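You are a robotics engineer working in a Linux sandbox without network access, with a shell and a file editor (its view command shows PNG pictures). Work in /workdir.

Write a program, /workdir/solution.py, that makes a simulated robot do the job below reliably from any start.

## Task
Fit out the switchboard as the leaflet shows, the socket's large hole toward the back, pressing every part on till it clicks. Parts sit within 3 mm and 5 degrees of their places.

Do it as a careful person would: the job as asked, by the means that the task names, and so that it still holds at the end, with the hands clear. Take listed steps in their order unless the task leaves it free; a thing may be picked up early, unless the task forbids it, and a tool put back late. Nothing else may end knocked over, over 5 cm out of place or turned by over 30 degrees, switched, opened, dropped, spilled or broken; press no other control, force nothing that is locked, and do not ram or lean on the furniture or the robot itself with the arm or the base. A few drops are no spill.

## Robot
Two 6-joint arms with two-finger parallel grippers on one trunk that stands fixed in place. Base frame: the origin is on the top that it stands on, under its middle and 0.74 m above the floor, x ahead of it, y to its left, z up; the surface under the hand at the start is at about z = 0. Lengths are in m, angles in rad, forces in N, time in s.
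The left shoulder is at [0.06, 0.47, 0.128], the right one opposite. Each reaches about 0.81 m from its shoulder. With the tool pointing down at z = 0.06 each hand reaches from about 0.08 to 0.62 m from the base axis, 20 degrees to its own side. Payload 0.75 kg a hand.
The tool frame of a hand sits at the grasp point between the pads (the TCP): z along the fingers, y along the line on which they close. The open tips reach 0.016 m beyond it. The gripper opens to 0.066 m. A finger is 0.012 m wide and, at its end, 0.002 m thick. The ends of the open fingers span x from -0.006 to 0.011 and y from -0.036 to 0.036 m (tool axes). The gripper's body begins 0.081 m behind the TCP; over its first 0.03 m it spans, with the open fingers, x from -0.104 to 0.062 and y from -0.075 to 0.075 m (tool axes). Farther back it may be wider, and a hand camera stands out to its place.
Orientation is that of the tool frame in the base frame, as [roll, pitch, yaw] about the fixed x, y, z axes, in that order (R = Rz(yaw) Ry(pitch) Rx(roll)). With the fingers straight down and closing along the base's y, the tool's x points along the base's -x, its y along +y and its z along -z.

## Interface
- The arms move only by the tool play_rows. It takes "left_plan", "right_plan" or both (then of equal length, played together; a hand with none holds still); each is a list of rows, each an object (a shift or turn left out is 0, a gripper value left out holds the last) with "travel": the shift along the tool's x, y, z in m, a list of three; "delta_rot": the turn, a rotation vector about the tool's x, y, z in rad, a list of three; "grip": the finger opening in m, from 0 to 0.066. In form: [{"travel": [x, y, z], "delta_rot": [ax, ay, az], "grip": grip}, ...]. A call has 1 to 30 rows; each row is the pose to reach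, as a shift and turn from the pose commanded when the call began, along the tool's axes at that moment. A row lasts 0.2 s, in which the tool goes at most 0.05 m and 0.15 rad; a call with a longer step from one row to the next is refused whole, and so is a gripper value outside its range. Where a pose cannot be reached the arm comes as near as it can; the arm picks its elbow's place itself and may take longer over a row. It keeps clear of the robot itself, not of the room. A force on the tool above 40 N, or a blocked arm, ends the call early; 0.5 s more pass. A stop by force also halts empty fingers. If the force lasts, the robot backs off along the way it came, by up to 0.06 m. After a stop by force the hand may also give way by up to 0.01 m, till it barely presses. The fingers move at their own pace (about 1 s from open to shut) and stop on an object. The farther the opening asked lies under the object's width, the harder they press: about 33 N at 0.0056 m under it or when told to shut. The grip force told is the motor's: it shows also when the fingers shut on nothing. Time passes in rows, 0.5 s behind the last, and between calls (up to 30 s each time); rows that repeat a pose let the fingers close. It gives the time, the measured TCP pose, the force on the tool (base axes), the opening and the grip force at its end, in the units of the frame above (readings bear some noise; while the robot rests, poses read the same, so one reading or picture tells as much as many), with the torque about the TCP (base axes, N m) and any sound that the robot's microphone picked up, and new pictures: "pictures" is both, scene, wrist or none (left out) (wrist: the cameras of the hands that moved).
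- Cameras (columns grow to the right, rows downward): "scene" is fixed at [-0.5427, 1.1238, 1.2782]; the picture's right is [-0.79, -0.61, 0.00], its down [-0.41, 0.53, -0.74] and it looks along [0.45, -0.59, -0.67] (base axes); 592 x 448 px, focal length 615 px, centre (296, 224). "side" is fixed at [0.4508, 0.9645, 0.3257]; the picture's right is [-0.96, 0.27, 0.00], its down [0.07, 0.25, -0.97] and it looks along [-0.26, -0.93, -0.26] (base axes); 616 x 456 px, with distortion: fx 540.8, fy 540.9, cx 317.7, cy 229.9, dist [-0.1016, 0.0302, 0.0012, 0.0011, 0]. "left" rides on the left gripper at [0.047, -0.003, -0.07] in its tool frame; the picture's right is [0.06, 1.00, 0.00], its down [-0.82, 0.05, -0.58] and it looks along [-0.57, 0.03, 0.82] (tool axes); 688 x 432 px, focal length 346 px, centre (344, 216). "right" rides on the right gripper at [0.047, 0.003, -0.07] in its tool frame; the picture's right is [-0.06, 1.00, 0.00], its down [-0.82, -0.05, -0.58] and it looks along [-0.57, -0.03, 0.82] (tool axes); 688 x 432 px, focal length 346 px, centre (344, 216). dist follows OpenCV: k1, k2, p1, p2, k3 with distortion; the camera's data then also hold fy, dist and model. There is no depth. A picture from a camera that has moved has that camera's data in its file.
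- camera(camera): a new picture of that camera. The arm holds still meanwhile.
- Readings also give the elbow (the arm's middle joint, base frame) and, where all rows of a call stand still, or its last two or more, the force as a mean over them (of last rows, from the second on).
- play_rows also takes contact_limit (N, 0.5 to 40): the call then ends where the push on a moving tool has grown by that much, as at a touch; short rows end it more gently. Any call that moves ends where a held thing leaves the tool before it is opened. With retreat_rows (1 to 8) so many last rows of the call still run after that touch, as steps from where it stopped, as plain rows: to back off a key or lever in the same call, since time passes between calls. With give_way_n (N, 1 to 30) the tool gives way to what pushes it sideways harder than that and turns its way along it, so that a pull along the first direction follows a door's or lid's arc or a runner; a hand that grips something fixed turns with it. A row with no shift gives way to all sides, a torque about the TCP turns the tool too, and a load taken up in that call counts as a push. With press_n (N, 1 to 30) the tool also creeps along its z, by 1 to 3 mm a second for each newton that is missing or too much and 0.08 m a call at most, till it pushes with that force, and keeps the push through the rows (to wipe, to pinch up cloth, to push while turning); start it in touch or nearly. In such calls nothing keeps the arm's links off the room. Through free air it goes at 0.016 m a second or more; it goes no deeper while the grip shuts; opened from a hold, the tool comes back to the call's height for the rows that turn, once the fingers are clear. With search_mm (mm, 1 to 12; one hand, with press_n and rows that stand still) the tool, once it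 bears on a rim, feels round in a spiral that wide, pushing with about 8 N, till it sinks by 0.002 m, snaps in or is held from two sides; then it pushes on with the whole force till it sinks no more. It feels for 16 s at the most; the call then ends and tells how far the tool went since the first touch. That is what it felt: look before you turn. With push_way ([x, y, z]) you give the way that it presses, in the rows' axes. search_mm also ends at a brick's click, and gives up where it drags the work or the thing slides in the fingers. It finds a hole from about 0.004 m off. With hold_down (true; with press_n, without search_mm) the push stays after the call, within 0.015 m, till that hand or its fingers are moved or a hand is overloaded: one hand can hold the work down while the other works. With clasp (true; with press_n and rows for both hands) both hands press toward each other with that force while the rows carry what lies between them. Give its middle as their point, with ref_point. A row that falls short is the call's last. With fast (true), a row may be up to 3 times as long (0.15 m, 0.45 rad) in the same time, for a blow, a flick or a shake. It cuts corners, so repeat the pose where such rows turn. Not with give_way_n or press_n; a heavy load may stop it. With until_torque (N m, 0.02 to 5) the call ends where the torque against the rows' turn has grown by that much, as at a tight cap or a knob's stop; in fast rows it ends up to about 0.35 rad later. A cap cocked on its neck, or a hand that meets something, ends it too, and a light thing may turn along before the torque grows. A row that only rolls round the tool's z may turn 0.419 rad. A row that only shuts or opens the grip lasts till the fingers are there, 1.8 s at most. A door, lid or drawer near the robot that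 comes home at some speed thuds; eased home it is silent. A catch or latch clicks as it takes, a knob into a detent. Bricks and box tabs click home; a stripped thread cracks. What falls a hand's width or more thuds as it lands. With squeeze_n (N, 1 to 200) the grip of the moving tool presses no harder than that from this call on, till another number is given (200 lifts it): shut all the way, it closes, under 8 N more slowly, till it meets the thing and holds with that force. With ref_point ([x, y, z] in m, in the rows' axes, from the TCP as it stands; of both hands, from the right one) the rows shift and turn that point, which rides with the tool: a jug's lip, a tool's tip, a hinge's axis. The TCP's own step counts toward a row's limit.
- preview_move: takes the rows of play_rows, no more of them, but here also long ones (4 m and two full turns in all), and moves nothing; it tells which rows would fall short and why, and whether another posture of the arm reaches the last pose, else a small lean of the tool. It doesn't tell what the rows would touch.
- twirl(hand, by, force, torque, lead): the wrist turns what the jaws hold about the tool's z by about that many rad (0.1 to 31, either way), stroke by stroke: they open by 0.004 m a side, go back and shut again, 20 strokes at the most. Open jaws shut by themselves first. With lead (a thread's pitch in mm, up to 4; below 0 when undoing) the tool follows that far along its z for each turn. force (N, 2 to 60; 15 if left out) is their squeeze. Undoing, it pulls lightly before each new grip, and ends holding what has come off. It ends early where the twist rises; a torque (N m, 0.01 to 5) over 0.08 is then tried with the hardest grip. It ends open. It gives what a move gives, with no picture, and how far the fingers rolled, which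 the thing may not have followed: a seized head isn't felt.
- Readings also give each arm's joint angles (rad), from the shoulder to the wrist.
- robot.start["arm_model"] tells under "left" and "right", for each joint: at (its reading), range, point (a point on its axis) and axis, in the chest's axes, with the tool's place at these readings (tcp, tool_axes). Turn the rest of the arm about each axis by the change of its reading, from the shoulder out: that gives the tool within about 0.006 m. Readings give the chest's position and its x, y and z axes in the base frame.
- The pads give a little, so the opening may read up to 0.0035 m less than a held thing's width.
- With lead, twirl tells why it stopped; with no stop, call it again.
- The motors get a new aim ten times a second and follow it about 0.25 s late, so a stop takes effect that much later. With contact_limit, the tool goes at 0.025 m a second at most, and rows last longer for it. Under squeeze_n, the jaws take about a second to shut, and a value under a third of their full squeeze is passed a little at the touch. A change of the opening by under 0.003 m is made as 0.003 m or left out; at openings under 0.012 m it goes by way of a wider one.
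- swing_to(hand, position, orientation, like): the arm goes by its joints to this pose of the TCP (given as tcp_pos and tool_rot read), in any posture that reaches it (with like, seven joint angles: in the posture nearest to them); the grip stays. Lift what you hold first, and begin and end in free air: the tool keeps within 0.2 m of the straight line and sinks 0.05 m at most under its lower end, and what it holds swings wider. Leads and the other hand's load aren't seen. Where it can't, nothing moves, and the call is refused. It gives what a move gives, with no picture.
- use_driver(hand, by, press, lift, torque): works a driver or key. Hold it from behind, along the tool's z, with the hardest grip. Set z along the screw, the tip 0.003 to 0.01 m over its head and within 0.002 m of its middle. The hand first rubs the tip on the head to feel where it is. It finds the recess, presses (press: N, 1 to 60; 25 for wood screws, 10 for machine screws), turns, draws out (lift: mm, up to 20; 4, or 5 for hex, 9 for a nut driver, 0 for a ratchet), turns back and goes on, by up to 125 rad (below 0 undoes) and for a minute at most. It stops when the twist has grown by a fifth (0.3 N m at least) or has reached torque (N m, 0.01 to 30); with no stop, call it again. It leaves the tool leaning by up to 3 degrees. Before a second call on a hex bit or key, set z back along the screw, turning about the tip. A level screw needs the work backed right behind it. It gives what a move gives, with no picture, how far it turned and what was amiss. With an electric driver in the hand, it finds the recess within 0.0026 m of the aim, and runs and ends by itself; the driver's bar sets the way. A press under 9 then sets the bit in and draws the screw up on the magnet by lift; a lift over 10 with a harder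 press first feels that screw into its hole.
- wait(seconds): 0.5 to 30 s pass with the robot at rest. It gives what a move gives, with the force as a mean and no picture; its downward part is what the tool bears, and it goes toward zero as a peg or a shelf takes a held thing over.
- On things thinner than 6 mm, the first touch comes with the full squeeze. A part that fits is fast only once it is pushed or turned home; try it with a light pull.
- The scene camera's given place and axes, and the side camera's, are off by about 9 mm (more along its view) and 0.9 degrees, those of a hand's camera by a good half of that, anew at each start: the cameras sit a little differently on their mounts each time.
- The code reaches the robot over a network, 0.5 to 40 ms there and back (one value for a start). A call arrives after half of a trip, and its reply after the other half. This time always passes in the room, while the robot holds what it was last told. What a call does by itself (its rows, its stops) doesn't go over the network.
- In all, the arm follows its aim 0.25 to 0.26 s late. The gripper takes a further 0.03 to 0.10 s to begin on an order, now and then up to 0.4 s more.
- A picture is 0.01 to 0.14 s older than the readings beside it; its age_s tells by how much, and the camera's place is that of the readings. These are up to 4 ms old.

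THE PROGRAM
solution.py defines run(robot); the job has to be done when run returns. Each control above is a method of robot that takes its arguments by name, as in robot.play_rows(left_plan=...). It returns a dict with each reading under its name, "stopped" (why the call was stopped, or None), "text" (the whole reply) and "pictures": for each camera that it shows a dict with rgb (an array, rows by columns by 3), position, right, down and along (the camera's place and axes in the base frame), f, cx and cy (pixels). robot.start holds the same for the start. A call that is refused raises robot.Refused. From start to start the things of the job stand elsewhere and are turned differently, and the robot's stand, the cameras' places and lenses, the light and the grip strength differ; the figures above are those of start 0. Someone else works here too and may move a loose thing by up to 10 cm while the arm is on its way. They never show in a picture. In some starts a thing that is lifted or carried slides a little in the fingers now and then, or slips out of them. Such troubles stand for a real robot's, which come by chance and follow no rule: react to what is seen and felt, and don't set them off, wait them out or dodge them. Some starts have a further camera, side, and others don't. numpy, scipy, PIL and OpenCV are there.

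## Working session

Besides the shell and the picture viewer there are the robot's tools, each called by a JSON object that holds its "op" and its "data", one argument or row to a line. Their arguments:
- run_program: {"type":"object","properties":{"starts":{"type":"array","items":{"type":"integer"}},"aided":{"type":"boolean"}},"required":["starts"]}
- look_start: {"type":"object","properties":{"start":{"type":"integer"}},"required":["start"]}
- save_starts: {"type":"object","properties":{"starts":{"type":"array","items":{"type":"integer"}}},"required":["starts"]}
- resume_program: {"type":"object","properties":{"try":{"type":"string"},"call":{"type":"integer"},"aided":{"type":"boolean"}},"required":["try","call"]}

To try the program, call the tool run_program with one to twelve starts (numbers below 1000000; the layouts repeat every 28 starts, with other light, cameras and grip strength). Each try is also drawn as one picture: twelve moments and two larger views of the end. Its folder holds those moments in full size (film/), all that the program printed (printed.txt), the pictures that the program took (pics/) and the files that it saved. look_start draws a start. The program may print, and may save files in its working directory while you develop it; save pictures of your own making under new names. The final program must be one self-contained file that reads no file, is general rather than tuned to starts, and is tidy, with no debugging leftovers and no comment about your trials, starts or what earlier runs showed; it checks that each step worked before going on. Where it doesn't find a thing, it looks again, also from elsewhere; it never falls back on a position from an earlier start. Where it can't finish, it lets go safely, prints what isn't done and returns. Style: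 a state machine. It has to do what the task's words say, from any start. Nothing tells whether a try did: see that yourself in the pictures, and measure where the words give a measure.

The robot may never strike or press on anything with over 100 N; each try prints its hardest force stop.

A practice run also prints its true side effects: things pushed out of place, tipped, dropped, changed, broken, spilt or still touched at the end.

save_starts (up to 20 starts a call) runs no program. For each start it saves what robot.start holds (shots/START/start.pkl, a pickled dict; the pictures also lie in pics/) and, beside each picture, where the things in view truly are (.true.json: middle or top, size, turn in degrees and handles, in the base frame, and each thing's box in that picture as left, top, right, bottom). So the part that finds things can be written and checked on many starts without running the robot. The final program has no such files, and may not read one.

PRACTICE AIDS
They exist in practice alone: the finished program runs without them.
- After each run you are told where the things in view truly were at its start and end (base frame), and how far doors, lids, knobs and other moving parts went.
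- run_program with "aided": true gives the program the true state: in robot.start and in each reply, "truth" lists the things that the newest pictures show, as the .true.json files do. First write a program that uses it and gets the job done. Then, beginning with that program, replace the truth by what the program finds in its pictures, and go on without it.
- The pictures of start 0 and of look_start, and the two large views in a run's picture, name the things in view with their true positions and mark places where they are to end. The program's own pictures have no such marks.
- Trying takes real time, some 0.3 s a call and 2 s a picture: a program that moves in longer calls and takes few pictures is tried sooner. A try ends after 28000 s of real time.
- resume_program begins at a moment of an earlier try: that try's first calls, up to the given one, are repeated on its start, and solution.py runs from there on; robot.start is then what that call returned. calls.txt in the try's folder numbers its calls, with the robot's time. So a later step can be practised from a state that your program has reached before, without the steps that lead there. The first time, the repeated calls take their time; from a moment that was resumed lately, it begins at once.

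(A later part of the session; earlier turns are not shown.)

```bash
cd /workdir/runs; cut -c1-330 014_start3/notes.txt | head -60
```

```text
[1] ('base', 0, -30) right hand would fall short: row 10, 11, 12, 13 (row 10: the arm would meet the robot's body; short by 0.012 m and 0.0 rad; no clear posture reaches the last pose from here; it does with the tool turned by [-0.489, 0.0, -0.192] rad about the base axes)
[1] ('base', 0, -15) right hand would fall short: row 12, 13, 14, 15, 16, 17, 18 (row 12: the arm would meet the robot's body; short by 0.009 m and 0.0 rad; no clear posture reaches the last pose from here)
[1] ('base', 0, 0) right hand would fall short: row 17, 18, 19, 20, 21, 22 (row 17: the arm would meet the robot's body; short by 0.009 m and 0.0 rad; no clear posture reaches the last pose from here)
[1] ('base', 0, 15) right hand would fall short: row 18, 19, 20, 21, 22 (row 18: the arm would meet the robot's body; short by 0.005 m and 0.0 rad; no clear posture reaches the last pose from here)
[1] ('base', 0, 30) right hand would fall short: row 19, 20, 21, 22 (row 19: the arm would meet the robot's body; short by 0.011 m and 0.0 rad; no clear posture reaches the last pose from here)
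[1] ('base', 0, 45) right hand would fall short: row 19, 20, 21, 22 (row 19: the arm would meet the robot's body; short by 0.011 m and 0.0 rad; no clear posture reaches the last pose from here)
[2] ('base', 90, -30) right hand would fall short: row 8, 9, 10, 11, 12, 13 (row 8: the arm would meet the robot's body; short by 0.01 m and 0.0 rad; no clear posture reaches the last pose from here)
[2] ('base', 90, -15) right hand would fall short: row 10, 11, 12, 13, 14, 15, 16, 17, 18 (row 10: the arm would meet the robot's body; short by 0.01 m and 0.0 rad; no clear posture reaches the last pose from here)
[2] ('base', 90, 0) right hand would fall short: row 13, 14, 15, 16, 17, 18, 19, 20, 21, 22 (row 13: the arm would meet the robot's body; short by 0.006 m and 0.0 rad; no clear posture reaches the last pose from here)
[2] ('base', 90, 15) right hand would fall short: row 15, 16, 17, 18, 19, 20, 21, 22 (row 15: the arm would meet the robot's body; short by 0.012 m and 0.0 rad; no clear posture reaches the last pose from here)
[2] ('base', 90, 30) right hand would fall short: row 15, 16, 17, 18, 19, 20, 21, 22 (row 15: the arm would meet the robot's body; short by 0.005 m and 0.0 rad; no clear posture reaches the last pose from here)
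[2] ('base', 90, 45) right hand would fall short: row 16, 17, 18, 19, 20, 21, 22 (row 16: the arm would meet the robot's body; short by 0.013 m and 0.0 rad; no clear posture reaches the last pose from here)
[3] ('base', 165, -30) right hand would fall short: row 4, 5, 6, 7, 8, 9, 10, 11, 12, 13 (row 4: the arm would meet the robot's body; short by 0.01 m and 0.0 rad; no clear posture reaches the last pose from here; it does with the tool turned by [-0.489, 0.122, -0.14] rad about the b
[3] ('base', 165, -15) right hand would fall short: row 10, 11, 12, 13, 14, 15, 16, 17, 18 (row 10: the arm would meet the robot's body; short by 0.005 m and 0.0 rad; no clear posture reaches the last pose from here)
[3] ('base', 165, 0) right hand would fall short: row 16, 17, 18, 19, 20, 21, 22 (row 16: the arm would meet the robot's body; short by 0.01 m and 0.0 rad; no clear posture reaches the last pose from here)
[3] ('base', 165, 15) right hand would fall short: row 17, 18, 19, 20, 21, 22 (row 17: the arm would meet the robot's body; short by 0.005 m and 0.0 rad; no clear posture reaches the last pose from here)
[3] ('base', 165, 30) right hand would fall short: row 18, 19, 20, 21, 22 (row 18: the arm would meet the robot's body; short by 0.008 m and 0.0 rad; no clear posture reaches the last pose from here)
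[3] ('base', 165, 45) right hand would fall short: row 18, 19, 20, 21, 22 (row 18: the arm would meet the robot's body; short by 0.008 m and 0.0 rad; no clear posture reaches the last pose from here)
[4] ('post', 0, 30) right hand would fall short: row 16, 17, 18, 19, 20 (row 16: the arm would meet the robot's body; short by 0.006 m and 0.0 rad; no clear posture reaches the last pose from here)
[4] ('post', 0, 110) right hand would fall short: row 19, 20 (row 19: the arm would meet the robot's body; short by 0.007 m and 0.0 rad; no clear posture reaches the last pose from here; it does with the tool turned by [0.367, 0.367, 0.0] rad about the base axes)
[4] ('post', 0, 220) every row is in reach
[5] ('post', 90, 30) right hand would fall short: row 14, 15, 16, 17, 18, 19, 20 (row 14: the arm would meet the robot's body; short by 0.013 m and 0.0 rad; no clear posture reaches the last pose from here)
[5] ('post', 90, 110) right hand would fall short: row 17, 18, 19, 20 (row 17: the arm would meet the robot's body; short by 0.006 m and 0.0 rad; no clear posture reaches the last pose from here)
[5] ('post', 90, 220) every row is in reach
[6] ('post', 180, 30) right hand would fall short: row 12, 13, 14, 15, 16, 17, 18, 19, 20 (row 12: the arm would meet the robot's body; short by 0.007 m and 0.0 rad; no clear posture reaches the last pose from here)
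[6] ('post', 180, 110) right hand would fall short: row 15, 16, 17, 18, 19, 20 (row 15: the arm would meet the robot's body; short by 0.01 m and 0.0 rad; no clear posture reaches the last pose from here; it does with the tool turned by [0.262, 0.0, 0.0] rad about the base axes)
[6] ('post', 180, 220) right hand would fall short: row 18, 19, 20 (row 18: the arm would meet the robot's body; short by 0.004 m and 0.0 rad; no clear posture reaches the last pose from here; it does with the tool turned by [0.262, 0.0, 0.0] rad about the base axes)
[6] dict_keys(['stopped', 'text', 'right hand would fall short', 'truth', 'pictures']) right hand would fall short: row 18, 19, 20, 21, 22 (row 18: the arm would meet the robot's body; short by 0.005 m and 0.0 rad; no clear posture reaches the last pose from here)
```

```bash
cd /workdir; ls dev dev/src runs; wc -l dev/src/*.py
```

```text
dev:
a1.py
a2.py
b1.py
b2.py
b3.py
ba.py
ba2.py
base.py
build.py
c1.py
c2.py
data.py
e1.py
e2.py
eng0.py
f1.py
f2.py
geo.py
k1.py
k2.py
kin.py
lib.py
m1.py
m2.py
mont.py
q1.py
q2.py
q3.py
q4.py
q5.py
q6.py
rec.py
rect.py
s1.py
s2.py
s3.py
src
t1.py
x1.py
x1a.py
x1b.py
x2.py
x3.py
x4.py
x5.py
xh.py

dev/src:
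10_geom.py
20_shape.py
25_parts.py
30_view.py
35_search.py
40_model.py
50_arm.py

runs:
003_start20
004_start20
005_start0
005_start15
005_start21
005_start23
005_start3
005_start7
006_start0
006_start3
006_start7
007_start0
007_start7
008_start0
009_start0
010_start0
010_start15
011_start15
012_start0
012_start15
013_start0
013_start7
014_start3
   80 dev/src/10_geom.py
   95 dev/src/20_shape.py
   53 dev/src/25_parts.py
  219 dev/src/30_view.py
  115 dev/src/35_search.py
  103 dev/src/40_model.py
  154 dev/src/50_arm.py
  819 total
```

```bash
cd /workdir/dev; cat src/00* src/10_geom.py src/20_shape.py src/25_parts.py
```

```text
"""Fits out the switchboard: ten modules, the knob, the fuse carrier and two frames.

Everything is found in the hand cameras by matching simple 3-D models to the pictures.
Lengths are in mm, angles in rad, poses are 4 x 4 matrices.
"""
import itertools
from dataclasses import dataclass
from functools import cached_property

import cv2
import numpy as np
from scipy import ndimage
from scipy.optimize import least_squares
from scipy.spatial.transform import Rotation

DEG = np.pi / 180
X, Y, Z = np.eye(3)


# ---------------------------------------------------------------- geometry

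def rot(vector):
    return cv2.Rodrigues(np.asarray(vector, float))[0]


def rotvec(matrix):
    return Rotation.from_matrix(matrix).as_rotvec()


def unit(v):
    return v / (np.linalg.norm(v, axis=-1, keepdims=True) + 1e-12)


def pose(position=(0, 0, 0), axes=None):
    T = np.eye(4)
    T[:3, 3] = position
    if axes is not None:
        T[:3, :3] = axes
    return T


def turn(vector):
    return pose(axes=rot(vector))


def inv(T):
    return pose(-T[:3, :3].T @ T[:3, 3], T[:3, :3].T)


def carry(T, points):
    return points @ T[:3, :3].T + T[:3, 3]


def moved(T, shift=(0, 0, 0), spin=(0, 0, 0)):
    """T shifted, and turned about its own origin, both in the axes it is given in."""
    return pose(T[:3, 3] + shift, rot(spin) @ T[:3, :3])


def gap(A, B):
    """The shift and turn that take pose A to pose B."""
    return np.r_[B[:3, 3] - A[:3, 3], rotvec(B[:3, :3] @ A[:3, :3].T)]


def tilt(T):
    return np.arccos(np.clip(T[2, 2], -1, 1))


def rect(width, length, x=0.0, y=0.0):
    return np.array([[-1, -1], [1, -1], [1, 1], [-1, 1]]) * (width / 2, length / 2) + (x, y)


def disc(diameter, x=0.0, y=0.0, corners=20):
    a = np.arange(corners) * 2 * np.pi / corners
    return np.c_[np.cos(a), np.sin(a)] * diameter / 2 + (x, y)


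def raised(points, z):
    return np.c_[points[:, :2], np.full(len(points), z)]


# ---------------------------------------------------------------- models

# Colours as (log red/green, log blue/green, log green): mean, and spread.
COLOURS = {
    'table': ((-0.165, -0.13, 4.85), (0.035, 0.04, 0.33)),
    'board': ((-0.165, 0.27, 4.45), (0.05, 0.06, 0.30)),
    'white': ((0.02, -0.05, 5.25), (0.04, 0.045, 0.28)),
    'ivory': ((0.035, -0.13, 5.25), (0.04, 0.05, 0.28)),
    'grey': ((0.0, 0.0, 4.95), (0.035, 0.035, 0.22)),
    'steel': ((0.0, 0.0, 5.0), (0.04, 0.04, 0.35)),
    'black': ((-0.02, 0.02, 3.70), (0.055, 0.085, 0.40)),
    'dark': ((-0.02, 0.02, 3.50), (0.06, 0.09, 0.35)),
    'red': ((0.88, -0.07, 4.20), (0.22, 0.08, 0.35)),
    'orange': ((0.50, -0.70, 4.75), (0.12, 0.24, 0.30)),
    'gold': ((0.16, -0.45, 4.80), (0.045, 0.12, 0.42)),
    'yellow': ((0.15, -1.10, 5.05), (0.05, 0.24, 0.28)),
    'green': ((-0.68, -0.44, 4.85), (0.19, 0.10, 0.32)),
    'wood': ((0.19, -0.13, 4.30), (0.08, 0.08, 0.28)),
}
PALETTE = list(COLOURS)


class Shape:
    """A thing made of convex blocks and flat marks, stacked along its z axis."""

    def __init__(self):
        self.pieces = []   # corners, colour, whether it is a flat mark
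        self.solids = []   # face normals, face offsets
        self.lines = []    # two ends, the two faces' normals, bevel, colour, whether flat

    def block(self, outline, low, high, colour, bevel=0.0, edged=True):
        sides = self._normals(outline)
        corners = np.vstack([raised(outline, low), raised(outline, high)])
        self.pieces.append((corners, PALETTE.index(colour), False))
        self.solids.append((np.vstack([sides, Z, -Z]), np.r_[(sides[:, :2] * outline).sum(1), high, -low]))
        return self.walls(outline, low, high, colour, bevel) if edged else self

    def walls(self, outline, low, high, colour, bevel=0.0):
        """The edges of a block, or of a hole if the outline runs clockwise."""
        sides = self._normals(outline)
        before = np.roll(sides, 1, 0)
        mitre = (sides + before) / (1 + (sides * before).sum(1, keepdims=True))
        core = outline - bevel * mitre[:, :2]
        lower, upper = raised(core, low + bevel), raised(core, high - bevel)
        for i in range(len(core)):
            self.lines += [(upper[i - 1], upper[i], Z, before[i], bevel, colour, False),
                           (lower[i - 1], lower[i], -Z, before[i], bevel, colour, False),
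                           (lower[i], upper[i], before[i], sides[i], bevel, colour, False)]
        return self

    def mark(self, outline, z, colour):
        corners = raised(outline, z + 0.01)
        self.pieces.append((corners, PALETTE.index(colour), True))
        for a, b, side in zip(corners, np.roll(corners, -1, 0), self._normals(outline)):
            self.lines.append((a, b, Z, side, 0.0, colour, True))
        return self

    def add(self, other, shift):
        self.pieces += [(corners + shift, *rest) for corners, *rest in other.pieces]
        self.solids += [(normals, offsets + normals @ shift) for normals, offsets in other.solids]
        self.lines += [(a + shift, b + shift, *rest) for a, b, *rest in other.lines]

    @staticmethod
    def _normals(outline):
        d = np.roll(outline, -1, 0) - outline
        return unit(np.c_[d[:, 1], -d[:, 0], np.zeros(len(d))])

    @cached_property
    def edges(self):
        *geometry, colours, flat = zip(*self.lines)
        return [np.array(column) for column in (*geometry, [PALETTE.index(c) for c in colours], flat)]

    @cached_property
    def corners(self):
        return np.vstack([corners for corners, _, _ in self.pieces])

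    @cached_property
    def middle(self):
        return (self.corners.min(0) + self.corners.max(0)) / 2

    @cached_property
    def size(self):
        return np.ptp(self.corners, axis=0)

    def hides(self, points, eye):
        """Which points cannot be seen from the eye (both in the shape's frame)."""
        hidden = np.zeros(len(points), bool)
        for normals, offsets in self.solids:
            pace = (eye - points) @ normals.T
            reach = (offsets - 0.2 - points @ normals.T) / np.where(abs(pace) < 1e-9, 1e-9, pace)
            enter = np.where(pace < 0, reach, 0).max(1)
            hidden |= np.where(pace >= 0, reach, 1).min(1) > np.maximum(enter, 0)
        return hidden


PITCH = 22.5        # from one pocket to the next
ROW = 37.9          # from the middle of the box to the middle of a row
BOX_HEIGHT = 38.0


def module(colour, cells=1):
    """A body for the pocket below z = 0, and a faceplate above it."""
    return (Shape().block(rect(18.5 + PITCH * (cells - 1), 37.3), -15, 2, 'black')
            .block(rect(22.1 * cells, 45), 0, 10, colour, 0.9))


def frame():
    shape = Shape().walls(rect(165, 58), 0, 9, 'gold', 0.4).walls(rect(135.6, 46.2)[::-1], 0, 9, 'gold')
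    for side in (-1, 1):
        shape.block(rect(165, 5.9, 0, side * 26.05), 0, 9, 'gold', edged=False)
        shape.block(rect(14.7, 58, side * 75.15, 0), 0, 9, 'gold', edged=False)
    return shape


SHAPES = {
    'main': module('red').block(rect(16, 34), 8, 12.6, 'red', edged=False),
    'switch': module('white').block(rect(16, 34), 8, 12.6, 'white', edged=False),
    'bell': module('white').block(disc(17.7), 8, 14.2, 'green', 1),
    'neon': module('black').block(rect(14, 26.4), 8, 13, 'orange', 1),
    'base': module('black').mark(rect(11.7, 29.7), 10, 'dark'),
    'regulator': module('grey', 2).block(disc(5.4, corners=12), 8, 19.4, 'gold'),
    'socket': (module('ivory', 2).mark(disc(7.3, 0, 11.2, 12), 10, 'black')
               .mark(disc(5.3, 9.3, -10.5, 12), 10, 'black').mark(disc(5.3, -9.3, -10.5, 12), 10, 'black')),
    'knob': Shape().block(disc(28), 0, 14.4, 'black', 0.8).mark(disc(20.6), 15.2, 'grey'),
    'carrier': (Shape().block(rect(10.5, 27.7), -8, 2, 'gold').block(rect(16, 34), 0, 14, 'white', 1.55)
                .mark(rect(3.8, 19.6), 14, 'red')),
    'frame': frame(),
}

# The leaflet's steps: what goes where in the box's frame (x to the right, y to the back, z = 0 on its top).
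LEAFLET = [(kind, pose((cells * PITCH, row * ROW, z))) for kind, cells, row, z in (
    ('main', -2.5, 1, 0), ('base', -1.5, 1, 0), ('neon', -0.5, 1, 0), ('switch', 0.5, 1, 0), ('regulator', 2, 1, 0),
    ('socket', -2, -1, 0), ('switch', -0.5, -1, 0), ('switch', 0.5, -1, 0), ('switch', 1.5, -1, 0), ('bell', 2.5, -1, 0),
    ('knob', 2, 1, 11), ('carrier', -1.5, 1, 10), ('frame', 0, 1, 0), ('frame', 0, -1, 0))]


def board(done):
    """The box with the parts of these steps on it."""
    shape = Shape().block(rect(199.4, 155.5), -BOX_HEIGHT, -21, 'wood', 2.5).block(rect(175, 138.8), -21, 0, 'steel')
    shape.mark(rect(99.8, 11.8), 0.3, 'yellow')
    for step, (kind, seat) in enumerate(LEAFLET):
        if step in done:
            shape.add(SHAPES[kind], seat[:3, 3])
        elif step < 10:
            shape.mark(rect(SHAPES[kind].size[0] - 2.9 + 0.4 * (SHAPES[kind].size[0] > 30), 38.1, *seat[:2, 3]), 0, 'black')
    return shape

cat: 'src/00*': No such file or directory
```

```bash
cd /workdir/dev; cat src/30_view.py src/35_search.py
```

```text
# ---------------------------------------------------------------- seeing

def log_colour(rgb):
    r, g, b = np.log(rgb + 12).transpose(2, 0, 1)
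    return np.dstack([r - g, b - g, g])


def colour_cast(pictures):
    """How a camera's colours differ from COLOURS, told by the table top."""
    pixels = np.vstack([log_colour(cv2.blur(p['rgb'].astype(np.float32), (3, 3)))[::4, ::4].reshape(-1, 3)
                        for p in pictures])
    table = np.array(COLOURS['table'][0])
    found = table
    for width in (0.12, 0.08, 0.05):
        near = (abs(pixels - found) < (width, width, 0.5)).all(1)
        if near.sum() > 100:
            found = np.median(pixels[near], axis=0)
    return (found - table - (0, 0, 0.15)).astype(np.float32)


class View:
    """One picture of a hand camera, and where that camera was."""

    def __init__(self, picture, camera, cast):
        self.rgb = picture['rgb'].astype(np.float32)
        self.focal = picture['f']
        self.centre = np.array([picture['cx'], picture['cy']]) - 0.5
        self.camera, self.cast = camera, cast
        self.blind = np.zeros(self.rgb.shape[:2], np.uint8)

    def pixels(self, points):
        local = carry(inv(self.camera), points)
        return local[..., :2] / np.maximum(local[..., 2:], 1) * self.focal + self.centre

    def ray(self, pixel):
        return self.camera[:3, :3] @ np.r_[(np.asarray(pixel) - self.centre) / self.focal, 1]

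    def point_at(self, pixel, height):
        ray = self.ray(pixel)
        return self.camera[:3, 3] + ray * (height - self.camera[2, 3]) / min(ray[2], -1e-3)

    def sees(self, pixels):
        at = pixels.round().astype(int)
        seen = ((at > 3) & (at < np.array(self.blind.shape[::-1]) - 4)).all(1)
        seen[seen] = self.blind[at[seen, 1], at[seen, 0]] == 0
        return seen

    def cover(self, points, margin=3):
        """Leaves out the part of the picture that the hull of these points takes."""
        hull = cv2.convexHull(np.clip(self.pixels(points), -9999, 9999).round().astype(np.int32))
        cv2.fillConvexPoly(self.blind, hull, 1)
        cv2.polylines(self.blind, [hull], True, 1, 2 * margin + 1)

    @cached_property
    def likeness(self):
        """For each colour a map, from 0 to 1, of how well the pixels agree with it."""
        colour = log_colour(cv2.GaussianBlur(self.rgb, (0, 0), 0.7)) - self.cast
        maps = []
        for mean, spread in COLOURS.values():
            off = (colour - np.float32(mean)) / np.float32(spread)
            maps.append(1 / (1 + (np.einsum('ijk,ijk->ij', off, off) / 7) ** 3))
        return np.array(maps)

    @cached_property
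    def ground(self):
        return self.likeness[:2].max(0)

    def paint(self, shape, T, corner, size, scale=1.0):
        """Draws a shape into a window of the picture: colour numbers, 0 where it isn't."""
        canvas = np.zeros(size[::-1], np.uint8)
        eye = carry(inv(T), self.camera[:3, 3])[2]
        points = ((self.pixels(carry(T, shape.corners)) - corner + 0.5) * scale - 0.5) * 16
        points = np.clip(points, -1e5, 1e5).astype(np.int32)
        layers, first = [], 0
        for corners, colour, flat in shape.pieces:
            low, high = corners[0, 2], corners[-1, 2]
            if not flat or eye > high:
                layers.append((-max(low - eye, eye - high, 0), first, len(corners), colour))
            first += len(corners)
        for _, first, count, colour in sorted(layers):
            hull = cv2.convexHull(points[first:first + count])
            cv2.fillConvexPoly(canvas, hull, colour, shift=4)
        return canvas


def edge_spots(shape, T, view, pitch=3.0):
    """Spots on the outline and the marks that the view should show: their places, their edges'
    outward normals in the picture, and their colours."""
    a, b, face1, face2, bevel, colour, flat = shape.edges
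    local = inv(view.camera) @ T
    eye = inv(local)[:3, 3]
    front1, front2 = ((eye - a) * face1).sum(1) > 0, ((eye - a) * face2).sum(1) > 0
    length = np.linalg.norm(view.pixels(carry(T, a)) - view.pixels(carry(T, b)), axis=1)
    count = np.where(np.where(flat, front1, front1 != front2), np.clip(length // pitch, 1, 150), 0).astype(int)
    out = unit(np.cross(b - a, a - eye))
    out *= np.sign((out * (face2 + face1 * ~flat[:, None])).sum(1))[:, None]
    edge = np.repeat(np.arange(len(a)), count)
    along = (np.arange(len(edge)) - np.repeat(count.cumsum() - count, count) + 0.5) / count[edge]
    points = (a + bevel[:, None] * out)[edge] + (b - a)[edge] * along[:, None]
    pixels, normals = view.pixels(carry(T, points)), unit((out @ local[:3, :3].T)[edge, :2])
    keep = view.sees(pixels) & ((count[edge] < 5) | (np.minimum(along, 1 - along) * length[edge] > 2.5))
    if shape.pieces:
        keep[keep] = ~shape.hides(points[keep], eye)
        column, row = (pixels + 3 * normals)[keep].round().astype(int).T
        keep[keep] = view.paint(shape, T, 0, view.blind.shape[::-1])[row, column] != colour[edge[keep]]
    return carry(T, points[keep]), normals[keep], colour[edge[keep]]


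def edge_evidence(shape, T, view, reach, pitch=3.0):
    """For each edge spot: how it moves across its edge as the shape moves; and, every half pixel
    across the edge, how steeply the picture changes and how much that looks like this edge."""
    points, normals, colours = edge_spots(shape, T, view, pitch)
    steps = np.arange(-reach - 2, reach + 2.1, 0.5)
    if not len(points):
        return np.zeros((0, 6)), np.zeros((0, len(steps) - 8)), np.zeros((0, len(steps) - 8))
    local = carry(inv(view.camera), points)
    way = np.c_[normals, -(normals * local[:, :2]).sum(1) / local[:, 2]] * view.focal / local[:, 2:]
    way = way @ view.camera[:3, :3].T
    line = (view.pixels(points)[:, None] + steps[:, None] * normals[:, None]).astype(np.float32)
    aside = (normals[:, None, ::-1] * (1, -1)).astype(np.float32)
    profile = sum(cv2.remap(view.rgb, line + k * aside, None, cv2.INTER_LINEAR, borderMode=cv2.BORDER_REPLICATE)
                  for k in (-1, 0, 1)) / 3
    slope = np.linalg.norm(profile[:, 5:-3] - profile[:, 3:-5], axis=2) / np.sqrt(profile[:, 4:-4].mean(2) / 100 + 0.2)
    at = np.clip(line.round().astype(int), 0, np.array(view.blind.shape[::-1]) - 1)
    like = view.likeness[colours[:, None], at[..., 1], at[..., 0]]
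    suits = slope / (slope + 12) * (0.12 + like[:, :-8] * (1 - 0.7 * like[:, 8:]))
    return np.c_[way, np.cross(points - T[:3, 3], way)], slope, suits


def seek_edges(shape, T, views, stiffness, reach):
    """The shift and turn under which most edge spots fall on edges, looked for by random tries."""
    motion, _, suits = (np.vstack(c) for c in zip(*(edge_evidence(shape, T, view, reach, 5) for view in views)))
    if len(motion) < 8:
        return np.zeros(6)
    motion, suits = motion[::len(motion) // 150 + 1], suits[::len(motion) // 150 + 1]
    random, best = np.random.default_rng(0), np.zeros((1, 6))
    for width in (reach / 2, reach / 5, reach / 10 + 0.5, 1.0):
        spread = np.linalg.cholesky(np.linalg.inv(stiffness + motion.T @ motion / len(motion) / width ** 2 * 3))
        tries = np.vstack([best, np.repeat(best, 1600 // len(best), 0) + random.normal(size=(1600, 6)) @ spread.T])
        blur = 0.4 * width + 0.6
        soft = cv2.GaussianBlur(cv2.dilate(suits, np.ones((1, 2 * int(blur) + 1))), (4 * int(blur) + 1, 1), blur)
        at = np.clip((tries @ motion.T + reach) * 2 + 0.5, 0, 4 * reach).astype(int)
        scores = soft[np.arange(len(motion)), at].mean(1) - 0.004 * ((tries @ stiffness) * tries).sum(1)
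        best = tries[np.argsort(-scores)[:20]]
    return best[0]


def fit_edges(shape, T, views, leeway, reach=12, axes=np.eye(3)):
    """Moves a shape onto its edges in the views; they may be up to `reach` pixels away. The leeway
    (mm and degrees, in the given axes) holds it back. Gives the pose and the share of edges met."""
    scaled = np.kron(np.eye(2), axes) / (np.array(leeway) * (1, 1, 1, DEG, DEG, DEG))
    start, stiffness = T, scaled @ scaled.T
    if reach:
        T = moved(T, *seek_edges(shape, T, views, stiffness, reach).reshape(2, 3))
    steps = np.arange(-5, 5.1, 0.5)
    for spread in (2, 1.5, 1, 1):
        motion, slope, suits = (np.vstack(c) for c in zip(*(edge_evidence(shape, T, view, 6) for view in views)))
        if len(motion) < 12:
            return start, 0.0
        peaks = (slope[:, 2:-2] >= slope[:, 3:-1]) & (slope[:, 2:-2] > slope[:, 1:-3])
        score = peaks * suits[:, 2:-2] * np.exp(-0.5 * (steps / spread) ** 2)
        rows, best = np.arange(len(score)), score.argmax(1)
        before, peak, after = (slope[rows, best + k] for k in (0, 2, 4))
        offset = steps[best] + np.clip((before - after) / (2 * (before - 2 * peak + after) - 1e-6), -0.5, 0.5)
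        clear, step = (score.max(1) > 0.003) * peak ** 2 / (peak ** 2 + 64), np.zeros(6)
        for _ in range(4):
            weighted = motion.T * clear / (1 + ((offset - motion @ step) / (0.6 * spread)) ** 2)
            step = np.linalg.solve(stiffness + weighted @ motion, stiffness @ gap(T, start) + weighted @ offset)
        T = moved(T, step[:3], step[3:])
    return T, float(np.mean(clear * (abs(offset - motion @ step) < 0.9)))


class Window:
    """A shrunken part of a view in which painted shapes are compared with the colours seen."""

    def __init__(self, view, point, radius, pixels_per_mm=0.8):
        self.view = view
        per_mm = view.focal / max(carry(inv(view.camera), point)[2], 50)
        self.shrink = max(1, round(per_mm / pixels_per_mm))
        self.side = 2 * int(radius * per_mm * 1.15 / self.shrink)
        self.corner = (view.pixels(point) - self.side * self.shrink / 2).round()
        self.per_mm = per_mm / self.shrink
        self.seen = self._cut(1 - view.blind.astype(np.float32))
        self.ground = self._cut(view.ground)
        self.gains = {}

    def _cut(self, image):
        full = self.side * self.shrink
        part = cv2.warpAffine(image, np.c_[np.eye(2), -self.corner], (full, full), flags=cv2.INTER_NEAREST)
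        return cv2.resize(part, (self.side, self.side), interpolation=cv2.INTER_AREA)

    def gain(self, colour):
        """What a pixel earns if it is painted this colour (0: if it borders on the shape)."""
        if colour not in self.gains:
            if colour:
                like = self._cut(self.view.likeness[colour])
                self.gains[colour] = (1.6 * like - 0.6 - 0.6 * self.ground) * self.seen
            else:
                self.gains[colour] = 0.5 * (self.ground - 1) * self.seen
        return self.gains[colour]

    def match(self, shape, T):
        """Slides the painted shape over the window. Gives the score (mm2), its share of the best
        possible one, and the pose moved to where it fits."""
        view = self.view
        canvas = view.paint(shape, T, self.corner, (self.side, self.side), 1 / self.shrink)
        border = cv2.dilate(canvas, np.ones((5, 5))) > 0
        x, y, w, h = cv2.boundingRect(border.astype(np.uint8))
        if not w:
            return -np.inf, 0.0, T
        canvas, border = canvas[y:y + h, x:x + w], border[y:y + h, x:x + w]
        scores = sum(cv2.matchTemplate(self.gain(colour), ((canvas == colour) & border).astype(np.float32), cv2.TM_CCORR)
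                     for colour in np.unique(canvas))
        _, score, _, at = cv2.minMaxLoc(scores)
        middle = carry(T, shape.middle)
        there = view.point_at(view.pixels(middle) + (np.array(at) - (x, y)) * self.shrink, middle[2])
        return score / self.per_mm ** 2, score / np.count_nonzero(canvas), moved(T, there - middle)


def nudge(window, shape, T, steps, axes=(X, Y, Z)):
    """Turns a shape about its middle, step by step, as long as it matches the window better."""
    best = window.match(shape, T)
    for step, axis in itertools.product(steps, axes):
        for sign in (1, -1):
            spin = pose(shape.middle) @ turn(axis * step * sign) @ pose(-shape.middle)
            tried = window.match(shape, best[2] @ spin)
            if tried[0] > best[0]:
                best = tried
                break
    return best


def find_box(view, guess, shape):
    """The box's pose in a view, searched for widely round the guess; None if it isn't seen."""
    window = Window(view, guess[:3, 3], 260, 0.4)
    tries = [window.match(shape, moved(guess, Z * rise, Z * yaw * DEG))
             for yaw in range(-30, 31, 5) for rise in (-20, 0, 20)]
    best, best_met = None, 0.6
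    for _, _, T in sorted(tries, key=lambda found: -found[0])[:4]:
        T = nudge(window, shape, T, (4 * DEG, 2 * DEG))[2]
        T, met = fit_edges(shape, T, [view], (20, 20, 20, 5, 5, 5), 16)
        if met > best_met:
            best, best_met = T, met
        if met > 0.75:
            break
    return best, best_met


@dataclass
class Sighting:
    kind: str
    T: np.ndarray
    score: float
    share: float
    met: float = 0.0

    @property
    def middle(self):
        return carry(self.T, SHAPES[self.kind].middle)


def resting_poses(kind, point, rests, step):
    """The ways in which a part can lie with its middle over a point."""
    shape = SHAPES[kind]
    for rest in rests:
        upright = abs(rest[2, 2]) > 0.99
        span = 1 if upright and kind == 'knob' else 180 if upright and kind != 'socket' else 360
        for yaw in range(0, span, step):
            R = rot(Z * yaw * DEG) @ rest
            middle = R @ shape.middle
            yield pose((point[0] - middle[0], point[1] - middle[1], 3 - (shape.corners @ R[2]).min()), R)


USUAL_RESTS = (np.eye(3), rot(Y * 85 * DEG))
RARE_RESTS = (rot(Y * 180 * DEG), rot(X * 85 * DEG))
KEY_COLOURS = {'main': 'red', 'switch': 'white', 'bell': 'white', 'neon': 'black', 'base': 'black', 'regulator': 'grey',
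               'socket': 'ivory', 'knob': 'black', 'carrier': 'white', 'frame': 'gold'}


def identify(view, point, kinds, rests=USUAL_RESTS):
    """The best way to explain what the view shows round a point, as one of these kinds of part."""
    tries = []
    windows = {False: Window(view, point, 48), True: Window(view, point, 150, 0.6)}
    for kind in kinds:
        window = windows[kind == 'frame']
        if (window.gain(PALETTE.index(KEY_COLOURS[kind])) > 0.3).sum() < 80 * window.per_mm ** 2:
            continue
        for rest in rests[:1] if kind == 'frame' else rests:
            poses = resting_poses(kind, point, [rest], 6 if kind == 'frame' else 18)
            tries.append((*max((window.match(SHAPES[kind], T) for T in poses), key=lambda m: m[0]), kind))
    best = None
    for _, _, T, kind in sorted(tries, key=lambda found: -found[0])[:3]:
        steps = np.array((3, 1.5) if kind == 'frame' else (12, 8, 4)) * DEG
        score, share, T = nudge(windows[kind == 'frame'], SHAPES[kind], T, steps)
        if best is None or score > best.score:
            best = Sighting(kind, T, score, share)
    return best


def spots(view, weight, blur, level):
    """The points on the table at which a map of the picture has its peaks, highest first."""
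    small = cv2.resize(weight * (view.blind == 0), None, fx=0.5, fy=0.5, interpolation=cv2.INTER_AREA)
    sigma = blur * view.focal / view.camera[2, 3] / 2
    smooth = cv2.GaussianBlur(small, (0, 0), sigma, borderType=cv2.BORDER_CONSTANT)
    rows, columns = np.nonzero((smooth == ndimage.maximum_filter(smooth, int(3 * sigma) + 1)) & (smooth > level))
    order = np.argsort(-smooth[rows, columns])
    return [view.point_at((2 * columns[k], 2 * rows[k]), 15) for k in order]


def find_parts(view, kinds, within):
    """All loose parts of these kinds that a view shows at points that pass the test `within`."""
    found = []
    small = [kind for kind in kinds if kind != 'frame']
    gold = view.likeness[PALETTE.index('gold')]
    seeds = [(point, ['frame']) for point in spots(view, gold, 30, 0.06) if 'frame' in kinds]
    seeds += [(point, small) for point in spots(view, (1 - view.ground) * (1 - 0.7 * gold), 7, 0.5)]
    for point, candidates in seeds:
        if within(point):
            best = identify(view, point, candidates)
            if best and best.share > 0.3:
                found.append(best)
    return distinct(found)


def distinct(sightings):
    kept = []
    for one in sorted(sightings, key=lambda s: -s.score):
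        apart = 45 if one.kind == 'frame' else 20
        if all(np.linalg.norm((one.middle - other.middle)[:2]) > apart or (one.kind == 'frame') != (other.kind == 'frame')
               for other in kept):
            kept.append(one)
    return kept
```

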